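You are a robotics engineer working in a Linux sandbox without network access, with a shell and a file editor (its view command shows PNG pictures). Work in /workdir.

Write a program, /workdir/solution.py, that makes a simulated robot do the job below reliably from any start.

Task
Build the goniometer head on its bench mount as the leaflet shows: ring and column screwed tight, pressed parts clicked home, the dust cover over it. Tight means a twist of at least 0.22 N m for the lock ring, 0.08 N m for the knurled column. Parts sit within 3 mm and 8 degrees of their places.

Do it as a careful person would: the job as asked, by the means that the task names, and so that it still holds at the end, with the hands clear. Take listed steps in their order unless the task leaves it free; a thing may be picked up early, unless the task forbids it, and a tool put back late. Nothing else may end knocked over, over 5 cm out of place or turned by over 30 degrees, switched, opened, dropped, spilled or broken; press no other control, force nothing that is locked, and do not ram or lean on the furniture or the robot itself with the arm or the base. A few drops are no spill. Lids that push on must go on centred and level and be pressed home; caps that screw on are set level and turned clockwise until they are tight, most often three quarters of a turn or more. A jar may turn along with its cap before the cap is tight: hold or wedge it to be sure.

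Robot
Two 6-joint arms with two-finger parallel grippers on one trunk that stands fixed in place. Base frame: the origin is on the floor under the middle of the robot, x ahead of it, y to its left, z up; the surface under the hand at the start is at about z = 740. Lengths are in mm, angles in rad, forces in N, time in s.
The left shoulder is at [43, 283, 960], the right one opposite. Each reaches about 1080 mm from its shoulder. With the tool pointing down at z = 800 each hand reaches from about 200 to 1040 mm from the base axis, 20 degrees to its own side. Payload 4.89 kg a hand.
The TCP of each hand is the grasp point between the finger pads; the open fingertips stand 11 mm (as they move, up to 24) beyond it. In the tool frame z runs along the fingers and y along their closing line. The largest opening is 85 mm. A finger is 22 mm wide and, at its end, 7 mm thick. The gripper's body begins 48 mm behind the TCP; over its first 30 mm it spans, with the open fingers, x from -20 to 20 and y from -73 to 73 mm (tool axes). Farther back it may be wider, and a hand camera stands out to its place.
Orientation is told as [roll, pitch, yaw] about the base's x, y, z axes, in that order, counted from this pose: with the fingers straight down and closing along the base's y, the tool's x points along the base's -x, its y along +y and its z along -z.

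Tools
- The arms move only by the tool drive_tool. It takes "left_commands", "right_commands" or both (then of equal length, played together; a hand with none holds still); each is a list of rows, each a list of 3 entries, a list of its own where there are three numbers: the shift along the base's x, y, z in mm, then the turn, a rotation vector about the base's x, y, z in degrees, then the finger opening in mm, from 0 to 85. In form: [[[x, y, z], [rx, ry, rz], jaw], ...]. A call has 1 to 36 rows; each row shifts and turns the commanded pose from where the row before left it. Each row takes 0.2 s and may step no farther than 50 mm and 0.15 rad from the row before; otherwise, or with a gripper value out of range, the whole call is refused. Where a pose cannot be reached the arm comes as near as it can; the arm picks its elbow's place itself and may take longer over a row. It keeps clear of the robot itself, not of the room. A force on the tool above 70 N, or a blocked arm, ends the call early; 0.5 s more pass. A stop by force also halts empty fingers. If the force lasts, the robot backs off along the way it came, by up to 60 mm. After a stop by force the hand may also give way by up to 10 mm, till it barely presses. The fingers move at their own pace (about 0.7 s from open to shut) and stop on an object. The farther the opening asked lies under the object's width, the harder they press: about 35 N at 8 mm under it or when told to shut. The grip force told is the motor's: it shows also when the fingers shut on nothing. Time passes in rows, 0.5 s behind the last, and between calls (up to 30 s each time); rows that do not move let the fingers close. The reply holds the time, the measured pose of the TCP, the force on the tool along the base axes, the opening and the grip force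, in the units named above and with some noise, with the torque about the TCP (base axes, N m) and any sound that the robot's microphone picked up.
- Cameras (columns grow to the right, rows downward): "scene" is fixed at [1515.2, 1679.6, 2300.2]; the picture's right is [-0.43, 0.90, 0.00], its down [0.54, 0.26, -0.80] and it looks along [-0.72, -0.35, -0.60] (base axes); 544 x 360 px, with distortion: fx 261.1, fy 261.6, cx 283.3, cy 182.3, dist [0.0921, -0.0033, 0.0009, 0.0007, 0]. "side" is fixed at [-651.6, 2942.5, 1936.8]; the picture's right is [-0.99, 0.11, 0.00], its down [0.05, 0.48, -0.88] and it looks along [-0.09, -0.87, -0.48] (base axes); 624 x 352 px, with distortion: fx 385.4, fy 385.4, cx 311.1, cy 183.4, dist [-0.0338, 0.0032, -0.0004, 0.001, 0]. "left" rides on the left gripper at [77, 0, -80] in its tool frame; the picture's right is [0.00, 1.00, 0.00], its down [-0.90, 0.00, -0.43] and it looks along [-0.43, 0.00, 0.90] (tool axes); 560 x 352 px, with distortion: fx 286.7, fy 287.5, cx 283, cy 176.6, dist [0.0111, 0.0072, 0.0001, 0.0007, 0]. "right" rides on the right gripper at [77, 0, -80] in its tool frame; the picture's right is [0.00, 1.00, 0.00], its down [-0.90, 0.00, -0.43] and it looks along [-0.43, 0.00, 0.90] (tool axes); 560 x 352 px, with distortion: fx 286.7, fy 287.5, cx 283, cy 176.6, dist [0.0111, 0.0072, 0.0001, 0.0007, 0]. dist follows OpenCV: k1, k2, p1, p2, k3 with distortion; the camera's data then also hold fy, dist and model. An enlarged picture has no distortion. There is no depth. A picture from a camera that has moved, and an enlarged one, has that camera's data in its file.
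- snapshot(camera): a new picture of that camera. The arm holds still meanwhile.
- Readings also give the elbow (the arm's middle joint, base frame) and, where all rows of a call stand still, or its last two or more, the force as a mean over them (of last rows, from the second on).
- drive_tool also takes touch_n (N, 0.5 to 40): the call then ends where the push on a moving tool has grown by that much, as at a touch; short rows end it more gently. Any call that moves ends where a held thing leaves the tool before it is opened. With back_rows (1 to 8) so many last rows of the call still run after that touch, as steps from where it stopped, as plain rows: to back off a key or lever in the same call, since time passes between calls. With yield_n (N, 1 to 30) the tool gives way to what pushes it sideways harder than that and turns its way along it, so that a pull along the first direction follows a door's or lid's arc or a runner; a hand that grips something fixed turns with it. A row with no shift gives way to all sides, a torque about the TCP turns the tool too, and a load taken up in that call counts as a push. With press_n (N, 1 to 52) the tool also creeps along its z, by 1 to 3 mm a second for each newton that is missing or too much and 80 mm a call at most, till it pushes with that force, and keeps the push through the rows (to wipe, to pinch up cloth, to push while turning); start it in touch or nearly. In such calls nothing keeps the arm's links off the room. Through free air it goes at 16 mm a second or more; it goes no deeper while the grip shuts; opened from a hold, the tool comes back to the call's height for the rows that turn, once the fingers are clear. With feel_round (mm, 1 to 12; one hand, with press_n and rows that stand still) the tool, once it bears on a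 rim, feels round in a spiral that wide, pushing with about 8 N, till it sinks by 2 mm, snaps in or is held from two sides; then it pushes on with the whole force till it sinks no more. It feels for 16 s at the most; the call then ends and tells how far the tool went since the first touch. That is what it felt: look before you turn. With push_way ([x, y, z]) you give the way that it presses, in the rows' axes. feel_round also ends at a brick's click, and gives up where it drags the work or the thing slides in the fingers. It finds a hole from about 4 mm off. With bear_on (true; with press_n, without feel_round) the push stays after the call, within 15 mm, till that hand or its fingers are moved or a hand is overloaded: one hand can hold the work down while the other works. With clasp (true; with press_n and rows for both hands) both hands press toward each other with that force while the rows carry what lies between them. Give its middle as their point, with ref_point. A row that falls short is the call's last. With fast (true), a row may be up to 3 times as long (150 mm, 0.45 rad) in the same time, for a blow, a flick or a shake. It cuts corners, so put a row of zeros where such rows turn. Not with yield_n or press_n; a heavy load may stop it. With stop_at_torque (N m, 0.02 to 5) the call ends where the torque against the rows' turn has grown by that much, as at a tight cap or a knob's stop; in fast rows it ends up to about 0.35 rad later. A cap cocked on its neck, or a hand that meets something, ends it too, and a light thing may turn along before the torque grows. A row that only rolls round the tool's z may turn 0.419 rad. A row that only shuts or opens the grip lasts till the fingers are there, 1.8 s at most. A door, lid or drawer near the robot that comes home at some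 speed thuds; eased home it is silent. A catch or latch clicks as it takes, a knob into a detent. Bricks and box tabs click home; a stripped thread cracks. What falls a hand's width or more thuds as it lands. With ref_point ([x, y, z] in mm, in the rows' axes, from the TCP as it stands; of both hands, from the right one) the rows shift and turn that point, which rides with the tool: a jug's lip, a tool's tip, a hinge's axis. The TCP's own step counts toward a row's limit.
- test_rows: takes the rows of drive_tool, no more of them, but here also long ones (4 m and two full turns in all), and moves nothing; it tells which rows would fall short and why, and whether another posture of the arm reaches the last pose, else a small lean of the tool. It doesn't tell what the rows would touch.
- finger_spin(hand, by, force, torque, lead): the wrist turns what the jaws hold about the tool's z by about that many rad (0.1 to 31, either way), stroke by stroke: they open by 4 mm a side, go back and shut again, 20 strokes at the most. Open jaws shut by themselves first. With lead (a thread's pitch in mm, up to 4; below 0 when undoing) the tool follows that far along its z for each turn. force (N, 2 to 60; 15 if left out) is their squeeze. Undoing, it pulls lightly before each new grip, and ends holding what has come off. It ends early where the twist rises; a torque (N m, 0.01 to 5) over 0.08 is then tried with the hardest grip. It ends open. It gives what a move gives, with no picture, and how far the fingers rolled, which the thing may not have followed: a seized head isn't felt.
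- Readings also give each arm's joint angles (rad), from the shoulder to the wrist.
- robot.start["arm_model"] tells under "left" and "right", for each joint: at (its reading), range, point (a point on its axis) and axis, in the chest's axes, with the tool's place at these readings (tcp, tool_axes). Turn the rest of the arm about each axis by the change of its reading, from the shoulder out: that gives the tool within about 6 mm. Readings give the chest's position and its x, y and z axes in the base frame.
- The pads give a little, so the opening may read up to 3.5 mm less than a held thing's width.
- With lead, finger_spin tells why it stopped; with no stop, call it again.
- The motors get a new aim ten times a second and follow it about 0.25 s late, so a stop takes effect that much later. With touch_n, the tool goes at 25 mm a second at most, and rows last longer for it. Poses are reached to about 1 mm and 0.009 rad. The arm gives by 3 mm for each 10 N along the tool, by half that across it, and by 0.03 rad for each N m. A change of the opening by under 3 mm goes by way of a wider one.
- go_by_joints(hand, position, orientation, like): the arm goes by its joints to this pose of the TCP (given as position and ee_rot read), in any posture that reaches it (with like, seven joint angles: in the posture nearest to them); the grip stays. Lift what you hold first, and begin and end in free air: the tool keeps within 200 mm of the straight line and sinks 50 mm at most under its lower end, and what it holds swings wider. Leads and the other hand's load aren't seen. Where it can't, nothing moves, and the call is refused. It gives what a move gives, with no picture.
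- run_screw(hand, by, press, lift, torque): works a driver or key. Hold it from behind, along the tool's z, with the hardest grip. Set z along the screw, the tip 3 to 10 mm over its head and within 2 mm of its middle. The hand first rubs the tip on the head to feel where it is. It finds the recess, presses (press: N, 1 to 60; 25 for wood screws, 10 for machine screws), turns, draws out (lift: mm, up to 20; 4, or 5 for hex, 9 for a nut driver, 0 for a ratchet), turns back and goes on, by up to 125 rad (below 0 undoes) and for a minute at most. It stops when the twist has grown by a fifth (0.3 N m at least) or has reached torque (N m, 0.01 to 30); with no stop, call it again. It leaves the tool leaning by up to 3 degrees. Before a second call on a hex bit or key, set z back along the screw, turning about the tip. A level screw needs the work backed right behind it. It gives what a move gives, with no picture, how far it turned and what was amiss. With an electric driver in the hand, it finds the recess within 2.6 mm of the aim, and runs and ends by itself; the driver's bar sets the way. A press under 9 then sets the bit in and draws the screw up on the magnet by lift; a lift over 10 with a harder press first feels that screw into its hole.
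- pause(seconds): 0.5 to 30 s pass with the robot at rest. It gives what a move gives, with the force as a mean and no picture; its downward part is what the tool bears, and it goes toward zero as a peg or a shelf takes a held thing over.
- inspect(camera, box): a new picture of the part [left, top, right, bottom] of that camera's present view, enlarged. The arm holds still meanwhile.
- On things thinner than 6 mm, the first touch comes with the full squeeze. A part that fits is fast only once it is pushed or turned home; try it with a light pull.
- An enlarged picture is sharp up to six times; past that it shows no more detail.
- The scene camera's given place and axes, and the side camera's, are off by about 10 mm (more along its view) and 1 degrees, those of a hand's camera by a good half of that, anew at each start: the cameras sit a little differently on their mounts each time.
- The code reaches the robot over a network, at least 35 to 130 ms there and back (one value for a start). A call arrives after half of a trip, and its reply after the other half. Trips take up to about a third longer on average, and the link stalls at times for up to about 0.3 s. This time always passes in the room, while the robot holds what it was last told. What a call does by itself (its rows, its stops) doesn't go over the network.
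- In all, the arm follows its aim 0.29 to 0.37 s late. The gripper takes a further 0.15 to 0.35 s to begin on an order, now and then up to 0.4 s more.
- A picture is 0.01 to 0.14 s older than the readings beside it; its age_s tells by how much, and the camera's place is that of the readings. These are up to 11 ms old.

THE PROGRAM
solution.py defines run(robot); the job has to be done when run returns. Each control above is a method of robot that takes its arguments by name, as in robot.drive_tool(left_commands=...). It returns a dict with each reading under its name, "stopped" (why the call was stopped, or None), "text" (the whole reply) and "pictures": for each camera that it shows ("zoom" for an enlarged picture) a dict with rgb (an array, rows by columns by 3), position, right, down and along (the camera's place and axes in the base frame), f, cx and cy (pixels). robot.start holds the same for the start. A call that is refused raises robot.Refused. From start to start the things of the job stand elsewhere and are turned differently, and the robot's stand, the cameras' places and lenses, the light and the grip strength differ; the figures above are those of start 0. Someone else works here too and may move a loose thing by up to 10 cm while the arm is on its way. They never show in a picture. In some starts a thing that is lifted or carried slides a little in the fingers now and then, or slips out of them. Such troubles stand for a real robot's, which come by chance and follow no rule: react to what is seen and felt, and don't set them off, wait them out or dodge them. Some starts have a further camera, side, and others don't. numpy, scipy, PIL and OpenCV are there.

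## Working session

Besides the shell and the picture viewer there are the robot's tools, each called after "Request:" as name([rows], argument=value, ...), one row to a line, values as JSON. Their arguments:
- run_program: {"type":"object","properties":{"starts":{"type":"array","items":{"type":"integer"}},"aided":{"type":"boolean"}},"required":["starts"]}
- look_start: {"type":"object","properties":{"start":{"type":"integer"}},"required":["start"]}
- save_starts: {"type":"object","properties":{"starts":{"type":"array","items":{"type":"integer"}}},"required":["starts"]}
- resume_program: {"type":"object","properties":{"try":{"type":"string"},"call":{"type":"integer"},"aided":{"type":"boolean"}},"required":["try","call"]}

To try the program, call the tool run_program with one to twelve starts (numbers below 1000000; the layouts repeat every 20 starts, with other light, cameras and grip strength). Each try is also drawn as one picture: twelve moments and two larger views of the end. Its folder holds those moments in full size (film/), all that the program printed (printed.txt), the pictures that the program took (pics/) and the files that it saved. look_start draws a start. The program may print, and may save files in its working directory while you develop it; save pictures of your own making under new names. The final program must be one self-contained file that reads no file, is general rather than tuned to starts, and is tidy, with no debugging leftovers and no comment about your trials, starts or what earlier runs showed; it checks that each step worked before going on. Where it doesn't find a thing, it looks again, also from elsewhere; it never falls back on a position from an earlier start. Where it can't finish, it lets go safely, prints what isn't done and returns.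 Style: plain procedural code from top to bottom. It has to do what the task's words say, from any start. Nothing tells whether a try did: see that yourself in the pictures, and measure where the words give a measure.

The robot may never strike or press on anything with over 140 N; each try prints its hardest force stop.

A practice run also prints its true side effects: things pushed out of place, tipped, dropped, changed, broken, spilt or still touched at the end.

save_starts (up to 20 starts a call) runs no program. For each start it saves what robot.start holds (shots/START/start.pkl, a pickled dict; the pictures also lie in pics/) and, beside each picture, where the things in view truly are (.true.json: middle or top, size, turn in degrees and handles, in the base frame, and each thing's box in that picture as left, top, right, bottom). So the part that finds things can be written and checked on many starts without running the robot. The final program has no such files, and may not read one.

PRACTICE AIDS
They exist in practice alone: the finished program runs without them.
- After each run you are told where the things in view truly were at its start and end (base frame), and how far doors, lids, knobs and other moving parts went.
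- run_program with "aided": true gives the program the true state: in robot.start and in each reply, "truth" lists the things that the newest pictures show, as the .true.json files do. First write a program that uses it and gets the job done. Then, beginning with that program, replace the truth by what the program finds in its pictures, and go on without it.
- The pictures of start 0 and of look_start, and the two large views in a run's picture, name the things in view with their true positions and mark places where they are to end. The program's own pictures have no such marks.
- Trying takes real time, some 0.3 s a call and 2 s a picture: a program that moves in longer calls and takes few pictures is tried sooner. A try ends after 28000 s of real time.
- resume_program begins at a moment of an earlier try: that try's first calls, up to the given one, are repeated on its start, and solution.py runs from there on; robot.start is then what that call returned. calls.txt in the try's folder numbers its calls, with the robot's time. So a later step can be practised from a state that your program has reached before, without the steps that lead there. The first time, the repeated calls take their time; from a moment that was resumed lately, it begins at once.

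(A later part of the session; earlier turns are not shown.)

```bash
cd /workdir; cat src/a_*.py src/b_*.py
```

```text
"""Builds the goniometer head on its bench mount and puts the dust cover over it.

Things are found by fitting edge models to the hand cameras' pictures. Poses are 4 x 4
matrices in the base frame, lengths are in mm, and a part's origin is the middle of its foot.
"""
import itertools
import math

import cv2
import numpy as np
from numpy.linalg import inv, norm
from scipy.spatial import ConvexHull
from scipy.spatial.transform import Rotation


# ---------------------------------------------------------------- poses

def frame(x=0.0, y=0.0, z=0.0, yaw=0.0):
    c, s = math.cos(math.radians(yaw)), math.sin(math.radians(yaw))
    return np.array([[c, -s, 0, x], [s, c, 0, y], [0, 0, 1, z], [0, 0, 0, 1.0]])


def turned(rotation, about=(0, 0, 0)):
    """The pose change that turns by a rotation vector (rad) about a point."""
    T = np.eye(4)
    T[:3, :3] = cv2.Rodrigues(np.array(rotation, float))[0]
    T[:3, 3] = about - T[:3, :3] @ about
    return T


def pitched(degrees):
    return turned([0, math.radians(degrees), 0])


def put(T, points):
    return np.asarray(points, float) @ T[:3, :3].T + T[:3, 3]


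def rotation_of(T):
    return Rotation.from_matrix(T[:3, :3]).as_rotvec()


def yaw_of(T):
    return math.degrees(math.atan2(T[1, 0] - T[0, 1], T[0, 0] + T[1, 1]))


def tilt_of(T):
    return math.degrees(math.acos(np.clip(T[2, 2], -1, 1)))


def wrapped(degrees):
    return (degrees + 180) % 360 - 180


def onto(a, b):
    """The shortest rotation vector that takes direction a to direction b."""
    axis = np.cross(a, b)
    return axis / max(norm(axis), 1e-9) * math.atan2(norm(axis), np.dot(a, b))


# ---------------------------------------------------------------- shapes

def lathe(*profile, x=0.0, y=0.0):
    return "lathe", np.array(profile, float), np.array([x, y, 0.0])


def circle(radius, z, x=0.0, y=0.0):
    return lathe((radius, z), x=x, y=y)


def solid(corners):
    return "solid", np.array(corners, float), np.zeros(3)


def box(x0, x1, y0, y1, z0, z1):
    return solid(list(itertools.product((x0, x1), (y0, y1), (z0, z1))))


def quarter_turned(pieces):
    R = frame(yaw=-90)
    return [(kind, put(R, data) if kind == "solid" else data, put(R, at)) for kind, data, at in pieces]


def build(*pieces, step=1.0):
    """Edge points, convex hulls and cones of a shape.

    An edge row holds point, direction and the normals of the two faces beside it. Only a
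    chamfer's edges keep those normals: they count only where they form the outline.
    """
    edges, cones, corners = [], [], []
    for kind, data, at in pieces:
        if kind == "solid":
            hull = ConvexHull(data)
            corners.append(data)
            for i, k in itertools.product(range(len(hull.simplices)), range(3)):
                j = hull.neighbors[i, k]
                if j > i and hull.equations[i, :3] @ hull.equations[j, :3] < 0.995:
                    edges.append(straight_edge(*data[np.delete(hull.simplices[i], k)], step))
            continue
        sides = np.diff(np.vstack([(0, data[0, 1]), data, (0, data[-1, 1])]), axis=0)
        for i, (r, z) in enumerate(data):
            out = ring_of(max(16, int(2 * np.pi * r / step)))
            chamfer = len(data) > 1 and any(s.all() and norm(s) < 2.2 for s in sides[i:i + 2])
            faces = [chamfer * (out * dz - [0, 0, dr]) for dr, dz in sides[i:i + 2]]
            edges.append(np.hstack([at + out * r + [0, 0, z], np.cross([0, 0, 1], out), *faces]))
        for (r0, z0), (r1, z1) in zip(data, data[1:]):
            if z1 > z0:
                cones.append((at, r0, z0, r1, z1))
                corners.append(np.vstack([at + ring_of(24) * r + [0, 0, z] for r, z in ((r0, z0), (r1, z1))]))
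    hulls = [np.unique(ConvexHull(c).equations.round(5), axis=0) for c in corners]
    weights = [ConvexHull(c).volume for c in corners]
    middle = np.average([c.mean(0) for c in corners], axis=0, weights=weights)
    edges = np.vstack(edges)
    return dict(edges=edges, points=edges[:, :3], hulls=hulls, cones=cones, corners=corners, step=step,
                bounds=[(c.min(0), c.max(0)) for c in corners], middle=middle,
                radius=norm(edges[:, :3] - middle, axis=1).max())


def ring_of(count):
    a = np.arange(count) * 2 * np.pi / count
    return np.c_[np.cos(a), np.sin(a), 0 * a]


def straight_edge(a, b, step):
    count = max(2, int(norm(b - a) / step))
    rows = np.zeros((count, 12))
    rows[:, :3] = a + np.outer((np.arange(count) + 0.5) / count, b - a)
    rows[:, 3:6] = (b - a) / norm(b - a)
    return rows


def dovetail(z):
    """What a slide runs on: end wall, dovetail and the hole for the stop pin."""
    section = ((15.3, 4.7, 0), (15.3, 7, 5), (-10, 4.7, 0), (-10, 7, 5), (-15, 3, 0), (-15, 4.5, 3))
    ridge = solid([(x, side * y, z + h) for side in (-1, 1) for x, y, h in section])
    return [box(15.3, 20.6, -15, 15, z, z + 7), ridge, circle(2.1, z, x=-21.6)]


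def runners(left, right):
    return [solid([(x, side * y, z) for x in (-15, 15) for y, z in ((4.9, 0), (7.6, 5.2), (end, 0), (end, 5.2))])
            for side, end in ((1, left), (-1, right))]


SHAPES = dict(
    mount=build(lathe((55, 0), (55, 11.2), (54.2, 12), (35.2, 12), (35.2, 18.4), (34, 20), (17.9, 20), (17.9, 31.6),
                      (4, 32), (4, 37), (3, 38)),
                lathe((1.4, 32), (1.4, 34.5), (0.9, 35), x=12), box(-51.3, -41.7, -15.15, 15.15, 12.2, 12.3)),
    base=build(lathe((18, 0), (18, 6), (13, 6), (13, 23), (12, 24), (4, 24), (4, 29), (3, 30)),
               lathe((1.4, 24), (1.4, 26.5), (0.9, 27), x=9.3), circle(4.2, 0), circle(1.8, 0, x=12)),
    ring=build(lathe((25, 0), (25, 16.6), (24.6, 17)), circle(13.6, 17), circle(25, 12), circle(18.5, 0)),
    rail=build(*quarter_turned([box(-29.1, 20.6, -15, 15, 0, 7)] + dovetail(7)), circle(1.8, 7, x=9.3),
               circle(4.2, 0), circle(1.8, 0, x=9.3), circle(2.1, 0, y=21.6)),
    lower=build(box(-29.1, 20.6, -15, 15, 5.2, 12), *dovetail(12), *quarter_turned(runners(20.6, 29.1))),
    upper=build(box(-15, 15, -15, 15, 5.2, 12), *runners(15, 15), lathe((2.9, 12), (2.9, 19.3), (2.2, 20))),
    pin=build(lathe((1.85, 0), (1.85, 6), (5.3, 6), (6, 6.7), (6, 29.2), (5.2, 30)), step=0.7),
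    column=build(lathe((6.5, 0), (6.5, 13), (10.8, 13), (10.8, 23.2), (10, 24), (3, 24), (3, 29.2), (2.2, 30)),
                 circle(3.5, 0), circle(6.5, 9), step=0.7),
    cup=build(lathe((8.5, 0), (9, 0.5), (9, 13.5), (8.5, 14)), circle(6.5, 14), circle(3.6, 0), circle(9, 6), circle(9, 10),
              step=0.7),
    sample=build(lathe((5.3, 0), (6, 0.7), (6, 11), (5, 12), (0.5, 12), (0.5, 21)), step=0.7),
    cover=build(lathe((39, 0), (39, 141), (10, 141), (10, 159), (9, 160)), step=2),
    leaflet=build(solid([(x + d, y, z) for x, z in ((0, 0), (96, 265)) for d in (0, 1) for y in (-210, 210)]), step=4),
    board=build(box(-110, 150, -310, 310, -8, 0), box(-30, 70, 298, 310, 0, 16), box(-30, 70, -310, -298, 0, 16),
                box(-74, -56, -180, -100, 0, 8), box(-72.5, -57.5, 125.5, 160.5, 0, 8),
                lathe((2.5, 0), (2.5, 6), x=15, y=-120), lathe((2.5, 0), (2.5, 6), x=15, y=-190),
                lathe((8.7, 0), (8.7, 12), x=-50, y=-250), circle(8.7, 16, x=-50, y=-250), step=2),
)
KEY = build(lathe((1.4, 24), (1.4, 26.5), (0.9, 27), x=9.3), step=0.3)
ROUND = ("mount", "base", "ring", "pin", "column", "cup", "sample", "cover")
COLOUR = dict(mount="black", base="grey", ring="gold", rail="grey", lower="blue", upper="red", pin="dark",
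              column="gold", cup="dark", sample="orange", cover="dark")
TABLE_Z, BOARD_Z = 740.0, 748.0
WALL = 630   # the bench ends at a wall, this far to the right of the board's middle
PAD = 130

CAMERA = frame(77, 0, -80) @ pitched(-25.47) @ frame(yaw=90)


def fingertip(opening):
    """How far the fingertips stand beyond the TCP."""
    return np.interp(opening, (0, 12, 20, 30, 40, 50, 60, 85), (23.9, 24.3, 24.1, 23.5, 22.3, 20.7, 18.8, 10.8))


def corners_of(boxes):
    return np.array([list(itertools.product(*b.reshape(3, 2))) for b in boxes])


def hand_boxes(opening, shut):
    """The room that the hand takes between two openings, as rows of x0, x1, y0, y1, z0, z1 in the tool frame."""
    y, z = opening / 2, fingertip(shut)
    return np.array([
        (-11, 11, shut / 2, y + 7.5, z - 40, z), (-11, 11, -y - 7.5, -shut / 2, z - 40, z),
        (-11, 11, y, y + 14, z - 40, z - 6), (-11, 11, -y - 14, -y, z - 40, z - 6),
        (-14, 14, -y - 32, y + 32, -90, z - 40), (-20, 20, -y / 2 - 51, y / 2 + 51, -90, z - 54),
        (-20, 20, -y / 4 - 64, y / 4 + 64, -100, z - 68), (-55, 98, -20, 20, -130, -82), (-40, 40, -40, 40, -280, -100)])


# ---------------------------------------------------------------- pictures

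def view_of(picture, tool, offset, opening):
    """A picture with its camera's pose, and the fingers that may hide things in it."""
    boxes = corners_of(hand_boxes(opening, opening)[:5])
    boxes[4][:, 2] = boxes[4][:, 2].clip(-45, None)
    return dict(rgb=picture["rgb"], f=picture["f"], centre=np.array([picture["cx"], picture["cy"]]) - 0.5,
                T=tool @ CAMERA @ offset, fingers=[(b, tool) for b in boxes],
                blockers=[([np.unique(ConvexHull(b).equations, axis=0) for b in boxes], tool)])


def project(view, points):
    q = put(inv(view["T"]), points)
    return view["centre"] + view["f"] * q[..., :2] / np.maximum(q[..., 2:], 1)


def on_plane(view, pixels, z):
    """Where the rays of these pixels meet the level plane at height z."""
    flat = (np.asarray(pixels, float) - view["centre"]) / view["f"]
    rays = np.concatenate([flat, np.ones_like(flat[..., :1])], -1) @ view["T"][:3, :3].T
    eye = view["T"][:3, 3]
    return eye + rays * (z - eye[2]) / rays[..., 2:]


def inside(view, pixels, margin=3):
    height, width = view["rgb"].shape[:2]
    return (pixels > margin).all(-1) & (pixels < (width - 1 - margin, height - 1 - margin)).all(-1)


def gradients(view):
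    """Colour gradients as a share of the brightness round about."""
    if "gradients" not in view:
        smooth = cv2.GaussianBlur(view["rgb"].astype(np.float32), (0, 0), 0.8)
        level = 8 * (cv2.GaussianBlur(smooth, (0, 0), 6) + 20)
        view["gradients"] = cv2.Sobel(smooth, -1, 1, 0) / level, cv2.Sobel(smooth, -1, 0, 1) / level
    return view["gradients"]


def hidden(hulls, points, eye):
    covered = np.zeros(len(points), bool)
    for planes in hulls:
        start = points @ planes[:, :3].T + planes[:, 3] + 0.03
        slope = (eye - points) @ planes[:, :3].T
        t = -start / np.where(np.abs(slope) < 1e-9, 1e-9, slope)
        covered |= np.where(slope < 0, t, 0).max(1).clip(0) < np.where(slope >= 0, t, 1).min(1)
    return covered


def visible_edges(shape, T, view, most=900):
    """Edge points that the view shows, each with the normal of the plane through edge and eye."""
    eye = put(inv(T), view["T"][:3, 3])
    edges = shape["edges"]
    sight = eye - edges[:, :3]
    rows = [edges[(edges[:, 6:9] * sight).sum(1) * (edges[:, 9:] * sight).sum(1) <= 0]]
    for at, r0, z0, r1, z1 in shape["cones"]:
        e = eye - at
        c = (r0 + (r1 - r0) / (z1 - z0) * (e[2] - z0)) / max(norm(e[:2]), 1e-6)
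        if abs(c) < 0.9 and z1 - z0 > 1.7:
            for a in math.atan2(e[1], e[0]) + np.array([-1, 1]) * math.acos(c):
                out = np.array([math.cos(a), math.sin(a), 0])
                rows.append(straight_edge(at + out * r0 + [0, 0, z0], at + out * r1 + [0, 0, z1], shape["step"]))
    rows = np.vstack(rows)
    rows = rows[::1 + len(rows) // most]
    rows = rows[~hidden(shape["hulls"], rows[:, :3], eye)]
    normals = np.cross(rows[:, 3:6], rows[:, :3] - eye)
    size = norm(normals, axis=1)
    points = put(T, rows[:, :3])
    keep = size > 0.25 * norm(rows[:, :3] - eye, axis=1)
    for hulls, B in view["blockers"]:
        keep &= ~hidden(hulls, put(inv(B), points), put(inv(B), view["T"][:3, 3]))
    return points[keep], normals[keep] / size[keep, None] @ T[:3, :3].T


def measure(shape, T, view, reach):
    """Per edge point: place, normal, offset (mm) of the picture's nearest edge, and its strength."""
    points, normals = visible_edges(shape, T, view)
    pixels = project(view, points)
    keep = inside(view, pixels)
    if keep.sum() < 5:
        return np.zeros((0, 3)), np.zeros((0, 3)), np.zeros(0), np.zeros(0)
    points, normals, pixels = points[keep], normals[keep], pixels[keep]
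    across = (normals @ view["T"][:3, :3])[:, :2]
    mm = put(inv(view["T"]), points)[:, 2] / view["f"] * norm(across, axis=1)
    across /= norm(across, axis=1)[:, None]
    along = across[:, ::-1] * [-1, 1]
    span = max(1.5, reach / np.median(mm))
    steps = np.arange(-math.ceil(span) - 1, math.ceil(span) + 2)
    gx, gy = 0, 0
    for aside in (-2, 0, 2):
        at = (pixels[:, None] + steps[:, None] * across[:, None] + aside * along[:, None]).astype(np.float32)
        gx, gy = (g + cv2.remap(image, at, None, cv2.INTER_LINEAR) / 3 for g, image in zip((gx, gy), gradients(view)))
    first, second = (norm(gx * d[:, None, :1] + gy * d[:, None, 1:], axis=2) for d in (across, along))
    s = np.maximum(first - second, 0)
    peaks = (s[:, 1:-1] >= s[:, :-2]) & (s[:, 1:-1] > s[:, 2:])
    worth = np.sqrt(s[:, 1:-1]) * peaks * np.exp(-0.5 * (steps[1:-1] / (0.8 * span)) ** 2)
    best = worth.argmax(1) + 1
    low, top, high = (s[np.arange(len(s)), best + k] for k in (-1, 0, 1))
    offsets = steps[best] + np.clip(0.5 * (low - high) / np.minimum(low - 2 * top + high, -1e-9), -0.5, 0.5)
    return points, normals, offsets * mm, np.minimum(top / 0.03, 1) * (worth.max(1) > 0)


def robust_step(J, errors, strengths, scale, slack, gone):
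    """Least squares that shrugs off outliers and keeps each unknown within its slack."""
    stiffness = (0.3 / np.asarray(slack, float)) ** 2
    x = np.zeros(J.shape[1])
    for width in (0.6, 0.4, 0.3, 0.3, 0.3):
        w = strengths / (1 + ((errors - J @ x) / (scale * width)) ** 2)
        x = np.linalg.solve(J.T @ (J * w[:, None]) + np.diag(stiffness), J.T @ (w * errors) - stiffness * gone)
    return x, strengths * np.exp(-0.5 * ((errors - J @ x) / (0.5 * scale)) ** 2)


def fit(shape, T, views, slack, reaches=(2.5, 1.5, 1.0, 0.6, 0.4, 0.4)):
    """Pulls a pose onto the pictures' edges. Returns it with the share of edges that match."""
    start = T
    for reach in reaches:
        points, normals, errors, strengths = map(np.concatenate, zip(*[measure(shape, T, v, reach) for v in views]))
        if len(points) < 12:
            return T, 0.0
        middle = put(T, shape["middle"])
        gone = np.r_[middle - put(start, shape["middle"]), rotation_of(T @ inv(start))]
        J = np.c_[normals, np.cross(points - middle, normals)]
        x, match = robust_step(J, errors, strengths, reach, slack, gone)
        T = frame(*x[:3]) @ turned(x[3:], middle) @ T
    return T, float(match.mean())


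def support(shape, T, views):
    """The edge points that the pictures bear out, less a toll for each one that they don't."""
    _, _, errors, strengths = map(np.concatenate, zip(*[measure(shape, T, view, 0.5) for view in views]))
    return (strengths * np.exp(-0.5 * (errors / 0.25) ** 2) - 0.35).sum()


def edge_maps(view, zoom):
    """Edge strength (per cent) for 12 directions, on a copy of the picture scaled by zoom."""
    if zoom not in view:
        gx, gy = gradients(dict(rgb=cv2.resize(view["rgb"], None, fx=zoom, fy=zoom, interpolation=cv2.INTER_AREA)))
        xx, xy, yy = (np.einsum("ijk,ijk->ij", a, b) for a, b in ((gx, gx), (gx, gy), (gy, gy)))
        maps = []
        for c, s, _ in ring_of(24)[:12].astype(np.float32):
            across = c * c * xx + 2 * c * s * xy + s * s * yy
            edge = np.maximum(np.sqrt(across.clip(0)) - 1.5 * np.sqrt((xx + yy - across).clip(0)) - 0.004, 0)
            edge *= 100 / (edge + 0.03)
            maps.append(np.round(cv2.GaussianBlur(edge, (0, 0), 0.8) - 0.7 * cv2.GaussianBlur(edge, (0, 0), 5)).astype(np.int8))
        view[zoom] = np.pad(maps, ((0, 0), (PAD, PAD), (PAD, PAD)))
    return view[zoom]


def locate(shape, poses, view, radius, grain=0.6):
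    """Slides each pose sideways to where its edges match best. Returns (match, pose), best first."""
    depth = put(inv(view["T"]) @ poses[0], shape["middle"])[2]
    zoom = min(1.0, 1.5 ** round(math.log(max(depth, 60) / view["f"] / grain, 1.5)))
    maps = edge_maps(view, zoom)
    r = min(int(radius * view["f"] * zoom / max(depth, 60)) + 1, PAD // 2)
    found = []
    for T in poses:
        points, normals = visible_edges(shape, T, view, 400)
        across = normals @ view["T"][:3, :3]
        bins = np.round(np.arctan2(across[:, 1], across[:, 0]) * 12 / np.pi).astype(int) % 12
        pixels = np.round((project(view, points) + 0.5) * zoom - 0.5).astype(int) + PAD
        total = np.zeros((2 * r + 1, 2 * r + 1), np.int32)
        for (u, v), k in zip(pixels.tolist(), bins):
            if r <= u < maps.shape[2] - r and r <= v < maps.shape[1] - r:
                total += maps[k, v - r:v + r + 1, u - r:u + r + 1]
        v, u = np.unravel_index(total.argmax(), total.shape)
        middle = put(T, shape["middle"])
        there = on_plane(view, project(view, middle) + np.array([u - r, v - r]) / zoom, middle[2])
        found.append((total[v, u] / 100 / max(len(points), 30), frame(*(there - middle)) @ T))
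    return sorted(found, key=lambda f: -f[0])


def calibrate(views, mount):
    """How a hand's camera sits on its gripper, from views of the mount. Also gives the mount's pose."""
    shape, offset, own = SHAPES["mount"], np.eye(4), []
    for view in views:
        sight = put(mount, shape["middle"]) - view["T"][:3, 3]
        depths = [frame(*(sight * k / norm(sight))) @ mount for k in range(-24, 25, 4)]
        tries = [fit(shape, T, [view], (20, 20, 20, 0.002, 0.002, 0.1)) for _, T in locate(shape, depths, view, 22)[:2]]
        own.append(max(tries, key=lambda f: f[1])[0])
    for scale in (30, 3, 1.5, 0.8, 0.5, 0.4, 0.4):
        rows = []
        for view, T in zip(views, own):
            T = T if scale > 1 else mount
            points, normals, errors, strengths = measure(shape, T, view, min(scale, 0.8))
            shared = put(mount @ inv(T), points)
            R, eye = view["T"][:3, :3], view["T"][:3, 3]
            rows.append(np.c_[-normals @ R, -np.cross(shared - eye, normals) @ R, normals[:, :2],
                              np.cross(shared - mount[:3, 3], normals)[:, 2],
                              errors + ((points - shared) * normals).sum(1), strengths])
        rows = np.vstack(rows)
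        x, match = robust_step(rows[:, :9], rows[:, 9], rows[:, 10], scale, (5, 5, 5, 0.01, 0.01, 0.01, 50, 50, 0.5),
                               np.r_[offset[:3, 3], rotation_of(offset), 0, 0, 0])
        change = frame(*x[:3]) @ turned(x[3:6])
        own = [view["T"] @ change @ inv(view["T"]) @ T for view, T in zip(views, own)]
        for view in views:
            view["T"] = view["T"] @ change
        offset, mount = offset @ change, frame(*x[6:8]) @ mount @ frame(yaw=math.degrees(x[8]))
    return offset, mount, float(match.mean())
```

```bash
cd /workdir; cat src/c_*.py
```

```text
# ---------------------------------------------------------------- what is where

scenery = {}   # board, leaflet
built = {}     # the mount and what is fitted to it
loose = {}     # parts that lie about
RESTING = (20, 20, 0.005, 5e-4, 5e-4, 1)   # a fit's slack for a part that can only shift and turn on its support


def kind_of(name):
    return name.rstrip("12")


def ground(points):
    """Height of the table, the board and its fittings, or the mount, under these points."""
    heights = np.full(len(points), TABLE_Z)
    if "board" in scenery:
        local = put(inv(scenery["board"]), points)[:, :2]
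        x, y = local.T
        for low, high in SHAPES["board"]["bounds"]:
            heights[(x > low[0]) & (x < high[0]) & (y > low[1]) & (y < high[1])] = BOARD_Z + high[2]
        distance = norm(points[:, :2] - built["mount"][:2, 3], axis=1)
        heights[distance < 55] = BOARD_Z + 12
        heights[distance < 35] = BOARD_Z + 20
    return heights


def settled(shape, T, rounds=3):
    """The pose in which a part comes to rest near this one."""
    for _ in range(rounds):
        points, middle = put(T, shape["points"][::2]), put(T, shape["middle"])
        lifts = np.c_[points[:, :2] - middle[:2], ground(points) - points[:, 2]]
        faces = ConvexHull(np.vstack([lifts, [0, 0, -999]])).equations
        faces = faces[faces[:, 2] > 0.05]
        a, b, c, d = faces[np.argmax(faces[:, 3] / faces[:, 2])]
        T = frame(z=-d / c) @ turned(onto([0, 0, 1], [a, b, c]), middle) @ T
    return T


def resting_ways(kind):
    """The orientations in which a part can lie on a flat surface, upright first."""
    shape = SHAPES[kind]
    if "ways" not in shape:
        starts = [pitched(a) for a in (0, 90, 166)]
        if kind not in ROUND:
            starts += [pitched(90) @ frame(yaw=a) for a in (90, 180, 270)]
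        shape["ways"] = []
        for T in starts:
            T = settled(shape, T, 6)
            T[:3, 3] -= put(T, shape["middle"]) * [1, 1, 0] + [0, 0, TABLE_Z]
            shape["ways"].append(T)
    return shape["ways"]


def near_step(shape, T):
    return np.ptp(ground(put(T, shape["middle"]) + ring_of(16) * (shape["radius"] + 3))) > 0


def tipped(shape, T, shifts):
    """The different poses in which a part could rest here if the steps lay a little aside."""
    poses = [settled(shape, T)]
    for shift in np.vstack([ring_of(4) * length for length in shifts]) if near_step(shape, T) else ():
        pose = frame(*-shift) @ settled(shape, frame(*shift) @ T)
        if all(norm(rotation_of(pose @ inv(other))) > 0.015 * max(shifts) for other in poses):
            poses.append(pose)
    return poses


def guesses(kind, view, pixel, upright):
    """Poses in which a part of this kind would show at that pixel."""
    shape, poses = SHAPES[kind], []
    if kind == "mount":
        return [frame(*on_plane(view, pixel, BOARD_Z + 12)[:2], BOARD_Z)]
    if kind == "cover" and upright:
        knob = on_plane(view, pixel, BOARD_Z + 155)
        return [turned(0.16 * a, knob) @ frame(*knob[:2], BOARD_Z - 3) for a in [np.zeros(3), *ring_of(8)]]
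    for way in resting_ways(kind)[:1] if upright else resting_ways(kind)[1:]:
        spot = on_plane(view, pixel, BOARD_Z + put(way, shape["middle"])[2])
        symmetric = kind in ROUND and abs(way[2, 2]) > 0.99
        for yaw in range(0, 1 if symmetric else 180 if kind == "upper" and upright else 360, 12):
            T = frame(*spot[:2], ground(spot[None])[0], yaw) @ way
            if near_step(shape, T):
                poses += tipped(shape, T, (2, 4, 6, 9) if symmetric else (7,))
                if symmetric:
                    poses += [frame(z=3) @ turned(0.5 * a, put(T, shape["middle"])) @ T for a in ring_of(4)]
            poses.append(T)
    return poses


def colours(view):
    if "colours" not in view:
        smooth = cv2.GaussianBlur(view["rgb"].astype(np.float32) / 255, (0, 0), 1.2)
        hue, strength, light = cv2.split(cv2.cvtColor(smooth, cv2.COLOR_RGB2HSV))
        window = np.ones((int(42 * view["f"] / max(view["T"][2, 3] - BOARD_Z, 120)) | 1,) * 2, np.uint8)
        shade = light / (cv2.morphologyEx(cv2.blur(light, (7, 7)), cv2.MORPH_CLOSE, window) + 1e-3)
        view["colours"] = dict(
            gold=(hue > 30) & (hue < 52) & (strength > 0.42), orange=(hue > 15) & (hue < 32) & (strength > 0.65),
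            red=((hue < 15) | (hue > 345)) & (strength > 0.45), blue=(hue > 205) & (hue < 240) & (strength > 0.42),
            dark=(shade < 0.58) & (strength < 0.4), black=(light < 0.55 * np.median(light)) & (strength < 0.4),
            grey=(shade > 0.4) & (strength < 0.36), bright=(strength > 0.42) & (light > 0.15))
    return view["colours"]


def silhouette(view, pieces):
    """The pixels covered by (corners, pose) pieces."""
    mask = np.zeros(view["rgb"].shape[:2], np.uint8)
    for corners, T in pieces:
        if put(inv(view["T"]) @ T, corners)[:, 2].min() > 30:
            cv2.fillConvexPoly(mask, cv2.convexHull(project(view, put(T, corners)).astype(np.int32)), 1)
    return mask


def painted(kind, T, view):
    """The pixels where a part would show its colour; of the clear cover, that is the knob."""
    return silhouette(view, [(corners, T) for corners in SHAPES[kind]["corners"][-1 if kind == "cover" else 0:]])


def likeness(kind, T, view):
    """How well a part explains its patch of the picture: its colour inside and not around, and all edges there."""
    shape = SHAPES[kind]
    per_mm = view["f"] / max(put(inv(view["T"]) @ T, shape["middle"])[2], 60)
    body = painted(kind, T, view)
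    if body.sum() < 20:
        return 0.0
    x, y, width, height = cv2.boundingRect(body)
    edge = int(6 * per_mm)
    patch = np.s_[max(y - edge, 0):y + height + edge, max(x - edge, 0):x + width + edge]
    gap = cv2.distanceTransform(1 - body[patch], cv2.DIST_L2, 3) / per_mm
    paint = colours(view)[COLOUR[kind]][patch]
    worth = min(1.0, paint[gap == 0].mean() / 0.6)
    if COLOUR[kind] != "grey":
        worth *= np.clip(1.2 - 1.3 * paint[(gap > 2) & (gap < 5)].sum() / max(((gap > 2) & (gap < 5)).sum(), 1), 0.1, 1)
    drawn = np.ones_like(body)
    pixels = project(view, visible_edges(shape, T, view, 9999)[0])
    worth *= inside(view, project(view, put(T, shape["points"]))).mean() ** 3
    drawn[tuple(np.round(pixels[inside(view, pixels)]).astype(int).T[::-1])] = 0
    near = cv2.distanceTransform(drawn[patch], cv2.DIST_L2, 3) < 1 + 0.7 * shape["step"] * per_mm
    strong = (norm(np.dstack([g[patch] for g in gradients(view)]), axis=2) - 0.03).clip(0, 0.08) * (gap < 3)
    return worth * (strong * near).sum() / max(strong.sum(), 1e-6)


def spots(kind, view):
    """Places, not explained by known things, round which this kind of part may lie: (worth, pixel, point)."""
    height = BOARD_Z + (155 if kind == "cover" else 12)
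    per_mm = view["f"] / max(view["T"][2, 3] - height, 100)
    disc = cv2.getStructuringElement(cv2.MORPH_ELLIPSE, (2 * int(3 * per_mm) + 1,) * 2)
    colour, known = COLOUR[kind], list(view["fingers"])
    if kind not in ("mount", "cover"):
        for name, T in {**scenery, **built, **loose}.items():
            if colour in ("grey", "dark") or name == "leaflet":
                known += [(c, T) for c in SHAPES[kind_of(name)]["corners"][int(name in ("board", "cover")):]]
    taken = silhouette(view, known)
    if colour == "grey":
        rim = silhouette(view, [(SHAPES["board"]["corners"][0], scenery["board"])])
        taken |= colours(view)["bright"] | cv2.morphologyEx(rim, cv2.MORPH_GRADIENT, disc[::2, ::2])
        edges = (norm(np.dstack(gradients(view)), axis=2) - 0.025).clip(0, 0.05) * (1 - cv2.dilate(taken, disc))
        worth = cv2.GaussianBlur(edges * 50, (0, 0), 12 * per_mm)
    else:
        mask = cv2.morphologyEx((1 - taken) & colours(view)[colour], cv2.MORPH_OPEN, disc)
        sigma = per_mm * dict(mount=30, ring=17, cover=8).get(kind, 0.45 * SHAPES[kind]["radius"])
        worth = cv2.GaussianBlur(mask.astype(np.float32), (0, 0), sigma)
    window = np.ones((int(20 * per_mm) | 1,) * 2, np.uint8)
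    peaks = ((worth >= cv2.dilate(worth, window)) & (worth > 0.15)).astype(np.uint8)
    pixels = cv2.connectedComponentsWithStats(cv2.dilate(peaks, disc))[3][1:]
    return [(worth[int(v), int(u)], np.array([u, v]), on_plane(view, (u, v), height)) for u, v in pixels]


def may_lie_at(point, kind):
    if kind == "mount":
        return True
    x, y, _ = put(inv(scenery["leaflet"]), point) if "leaflet" in scenery else (-99, 0, 0)
    return norm(point[:2] - built["mount"][:2, 3]) > 30 and (x < (40 if kind == "cover" else 8) or abs(y) > 215)


def refined(kind, T, views):
    """Fits a guess of a loose part. Returns how well it matches, and the pose."""
    shape = SHAPES[kind]
    if kind == "mount":
        around = project(views[0], put(T, ring_of(360) * -46.5 + [0, 0, 12])).astype(np.float32)
        light = cv2.remap(views[0]["rgb"], around[None], None, cv2.INTER_LINEAR)[0].sum(1)
        label = np.argmax(np.convolve(np.tile(light, 3), np.ones(37), "same")[360:720])
        T, match = fit(shape, T @ frame(yaw=label), views, (20, 20, 8, 0.002, 0.002, 1))
    elif kind == "cover":
        T, match = fit(shape, T, views, (20, 20, 1, 0.1, 0.1, 0.1), (8, 5, 3, 2, 1.2, 1.2))
    else:
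        T, match = fit(shape, T, views, (20, 20, 0.1, 0.02, 0.02, 1), (3, 2, 1.2))
        T, match = max((fit(shape, pose, views, RESTING, (1.5, 1.0, 0.6, 0.6)) for pose in tipped(shape, T, (1, 2.5))),
                       key=lambda f: f[1] - 0.03 * put(f[0], shape["middle"])[2])
    return match * np.mean([likeness(kind, T, view) for view in views]), T


def notched(T, view):
    """Above zero where the upper slide's groove shows in its ends, below zero where it shows in its sides."""
    T, total = fit(SHAPES["upper"], T, [view], (3, 3, 0.005, 5e-4, 5e-4, 0.01))[0], 0.0
    patch = np.array(list(itertools.product([15], (-2, 0, 2), (1.2, 2.2, 3.2))))
    for quarter in range(4):
        face = T @ frame(yaw=90 * quarter)
        sight = put(inv(face), view["T"][:3, 3]) - [15, 0, 0]
        pixels = project(view, put(face, [patch + [0, y, 0] for y in (0, -11, 11)])).astype(np.float32)
        if sight[0] > 0.15 * norm(sight) and inside(view, pixels).all():
            shades = cv2.remap(view["rgb"], pixels, None, cv2.INTER_LINEAR).mean(1) + 10
            hues = shades / shades.sum(1, keepdims=True)
            contrast = norm(hues[1:] - hues[0], axis=1).min() + 0.2 * abs(np.log(shades[1:].sum(1) / shades[0].sum())).min()
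            total += (-1) ** quarter * sight[0] / norm(sight) * (min(contrast, 0.14) - 0.06)
    return total


def likeliest(kind, T, views, slack):
    """Fits a pose and settles which way round the part lies, among the ways that look almost the same."""
    shape, poses = SHAPES[kind], [T]
    if kind in ("ring", "pin", "cup"):
        lying = abs(T[2, 2]) < 0.5
        across = np.cross([0, 0, 1], T[:3, 2]) if lying else T[:3, 0]
        middle = [0, 0, 18 if kind == "pin" and lying else shape["points"][:, 2].max() / 2]
        poses.append(turned(np.pi * across / norm(across), put(T, middle)) @ T)
    tries = [fit(shape, pose, views, slack, (1.5, 1.0, 0.6, 0.4, 0.4)) for pose in poses]
    T, match = max(tries, key=lambda f: support(shape, f[0], views) + 4 * (f is tries[0]))
    if kind == "upper" and sum(notched(T, view) for view in views) < -0.007:
        T = T @ frame(yaw=90)
    return T, match


def propped(shape, T, views):
    """The pose or, where that explains two views far better, one in which the part leans on something."""
    starts = [T] + [frame(z=2) @ turned(0.25 * a, put(T, shape["middle"])) @ T for a in ring_of(4)]
    free = max((fit(shape, start, views, (20, 20, 2, 0.3, 0.3, 1))[0] for start in starts), key=lambda F: support(shape, F, views))
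    better = support(shape, T, views) < 0.7 * support(shape, free, views)
    return free if better and norm(onto(T[:3, 2], free[:3, 2])) > 0.07 else T


def keyed(T, views):
    """The base's pose, turned to where the views show its key."""
    for turns in (range(0, 360, 3), np.arange(-4, 4.1, 0.5)):
        T = max((T @ frame(yaw=yaw) for yaw in turns), key=lambda pose: support(KEY, pose, views))
    return T


def sightings(kind, views, upright, near=None, together=False):
    """What looks like this kind of part, as (match, kind, pose). With together, all views count at once."""
    places = [(worth, pixel, view) for view in views[:1 if together else None] for worth, pixel, point in spots(kind, view)
              if may_lie_at(point, kind) and (near is None or norm(point[:2] - near[:2]) < 45)]
    most = 60 if kind == "cover" and upright else 6 if COLOUR[kind] == "grey" else 12
    shape, found = SHAPES[kind], []
    roughs = [(locate(shape, guesses(kind, view, pixel, upright), view, min(0.8 * shape["radius"], 24)), view)
              for _, pixel, view in sorted(places, key=lambda place: -place[0])[:most]]
    for rough, view in sorted(roughs, key=lambda r: -r[0][0][0])[:4 if kind in ("cover", "mount") else None]:
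        for worth, T in rough[:4]:
            if worth > max(0.1, 0.75 * rough[0][0]):
                match, T = refined(kind, T, views if together else [view])
                found.append((match * (1 if upright else 0.85), kind, T))
    return found


def stitched(tiles):
    """One view from four enlarged pictures taken from the same place, evened out in brightness."""
    images = []
    for i, tile in enumerate(tiles):
        height, width = tile["rgb"].shape[:2]
        shift = tiles[0]["centre"] - tile["centre"] - (i % 2 * width, i // 2 * height)
        images.append(cv2.warpAffine(tile["rgb"].astype(np.float32) + 1, np.c_[np.eye(2), shift], (width, height),
                                     borderMode=cv2.BORDER_REPLICATE))
    rows = [np.hstack([a, b * np.median(a[:, -3] / b[:, 2], axis=0)]) for a, b in (images[:2], images[2:])]
    whole = np.vstack([rows[0], rows[1] * np.median(rows[0][-3] / rows[1][2], axis=0)])
    return dict(tiles[0], rgb=whole.clip(0, 255).astype(np.uint8))


def find_scenery(views):
    mount = built["mount"]
    scenery["board"] = fit(SHAPES["board"], mount, views, (20, 20, 0.01, 1e-4, 1e-4, 0.1), (6, 4, 2.5, 1.5, 1))[0]
    shape, most = SHAPES["leaflet"], 40
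    for view in views:
        poses = [mount @ frame(x, y, TABLE_Z - BOARD_Z, yaw) for x in (180, 210, 240) for y in range(-150, 151, 30)
                 for yaw in (-2, 0, 2)]
        poses = [T for T in poses if inside(view, project(view, put(T, shape["points"]))).sum() > 40]
        for _, T in locate(shape, poses, view, 17, 1.2)[:12] if poses else ():
            T, match = fit(shape, T, views, (20, 20, 0.01, 1e-4, 1e-4, 0.1), (4, 2.5, 1.5, 1.2))
            matched = match ** 2 * sum(len(measure(shape, T, v, 1)[0]) for v in views)
            if matched > most and put(inv(mount), T[:3, 3])[0] > 162:
                scenery["leaflet"], most = T, matched
    return most
```

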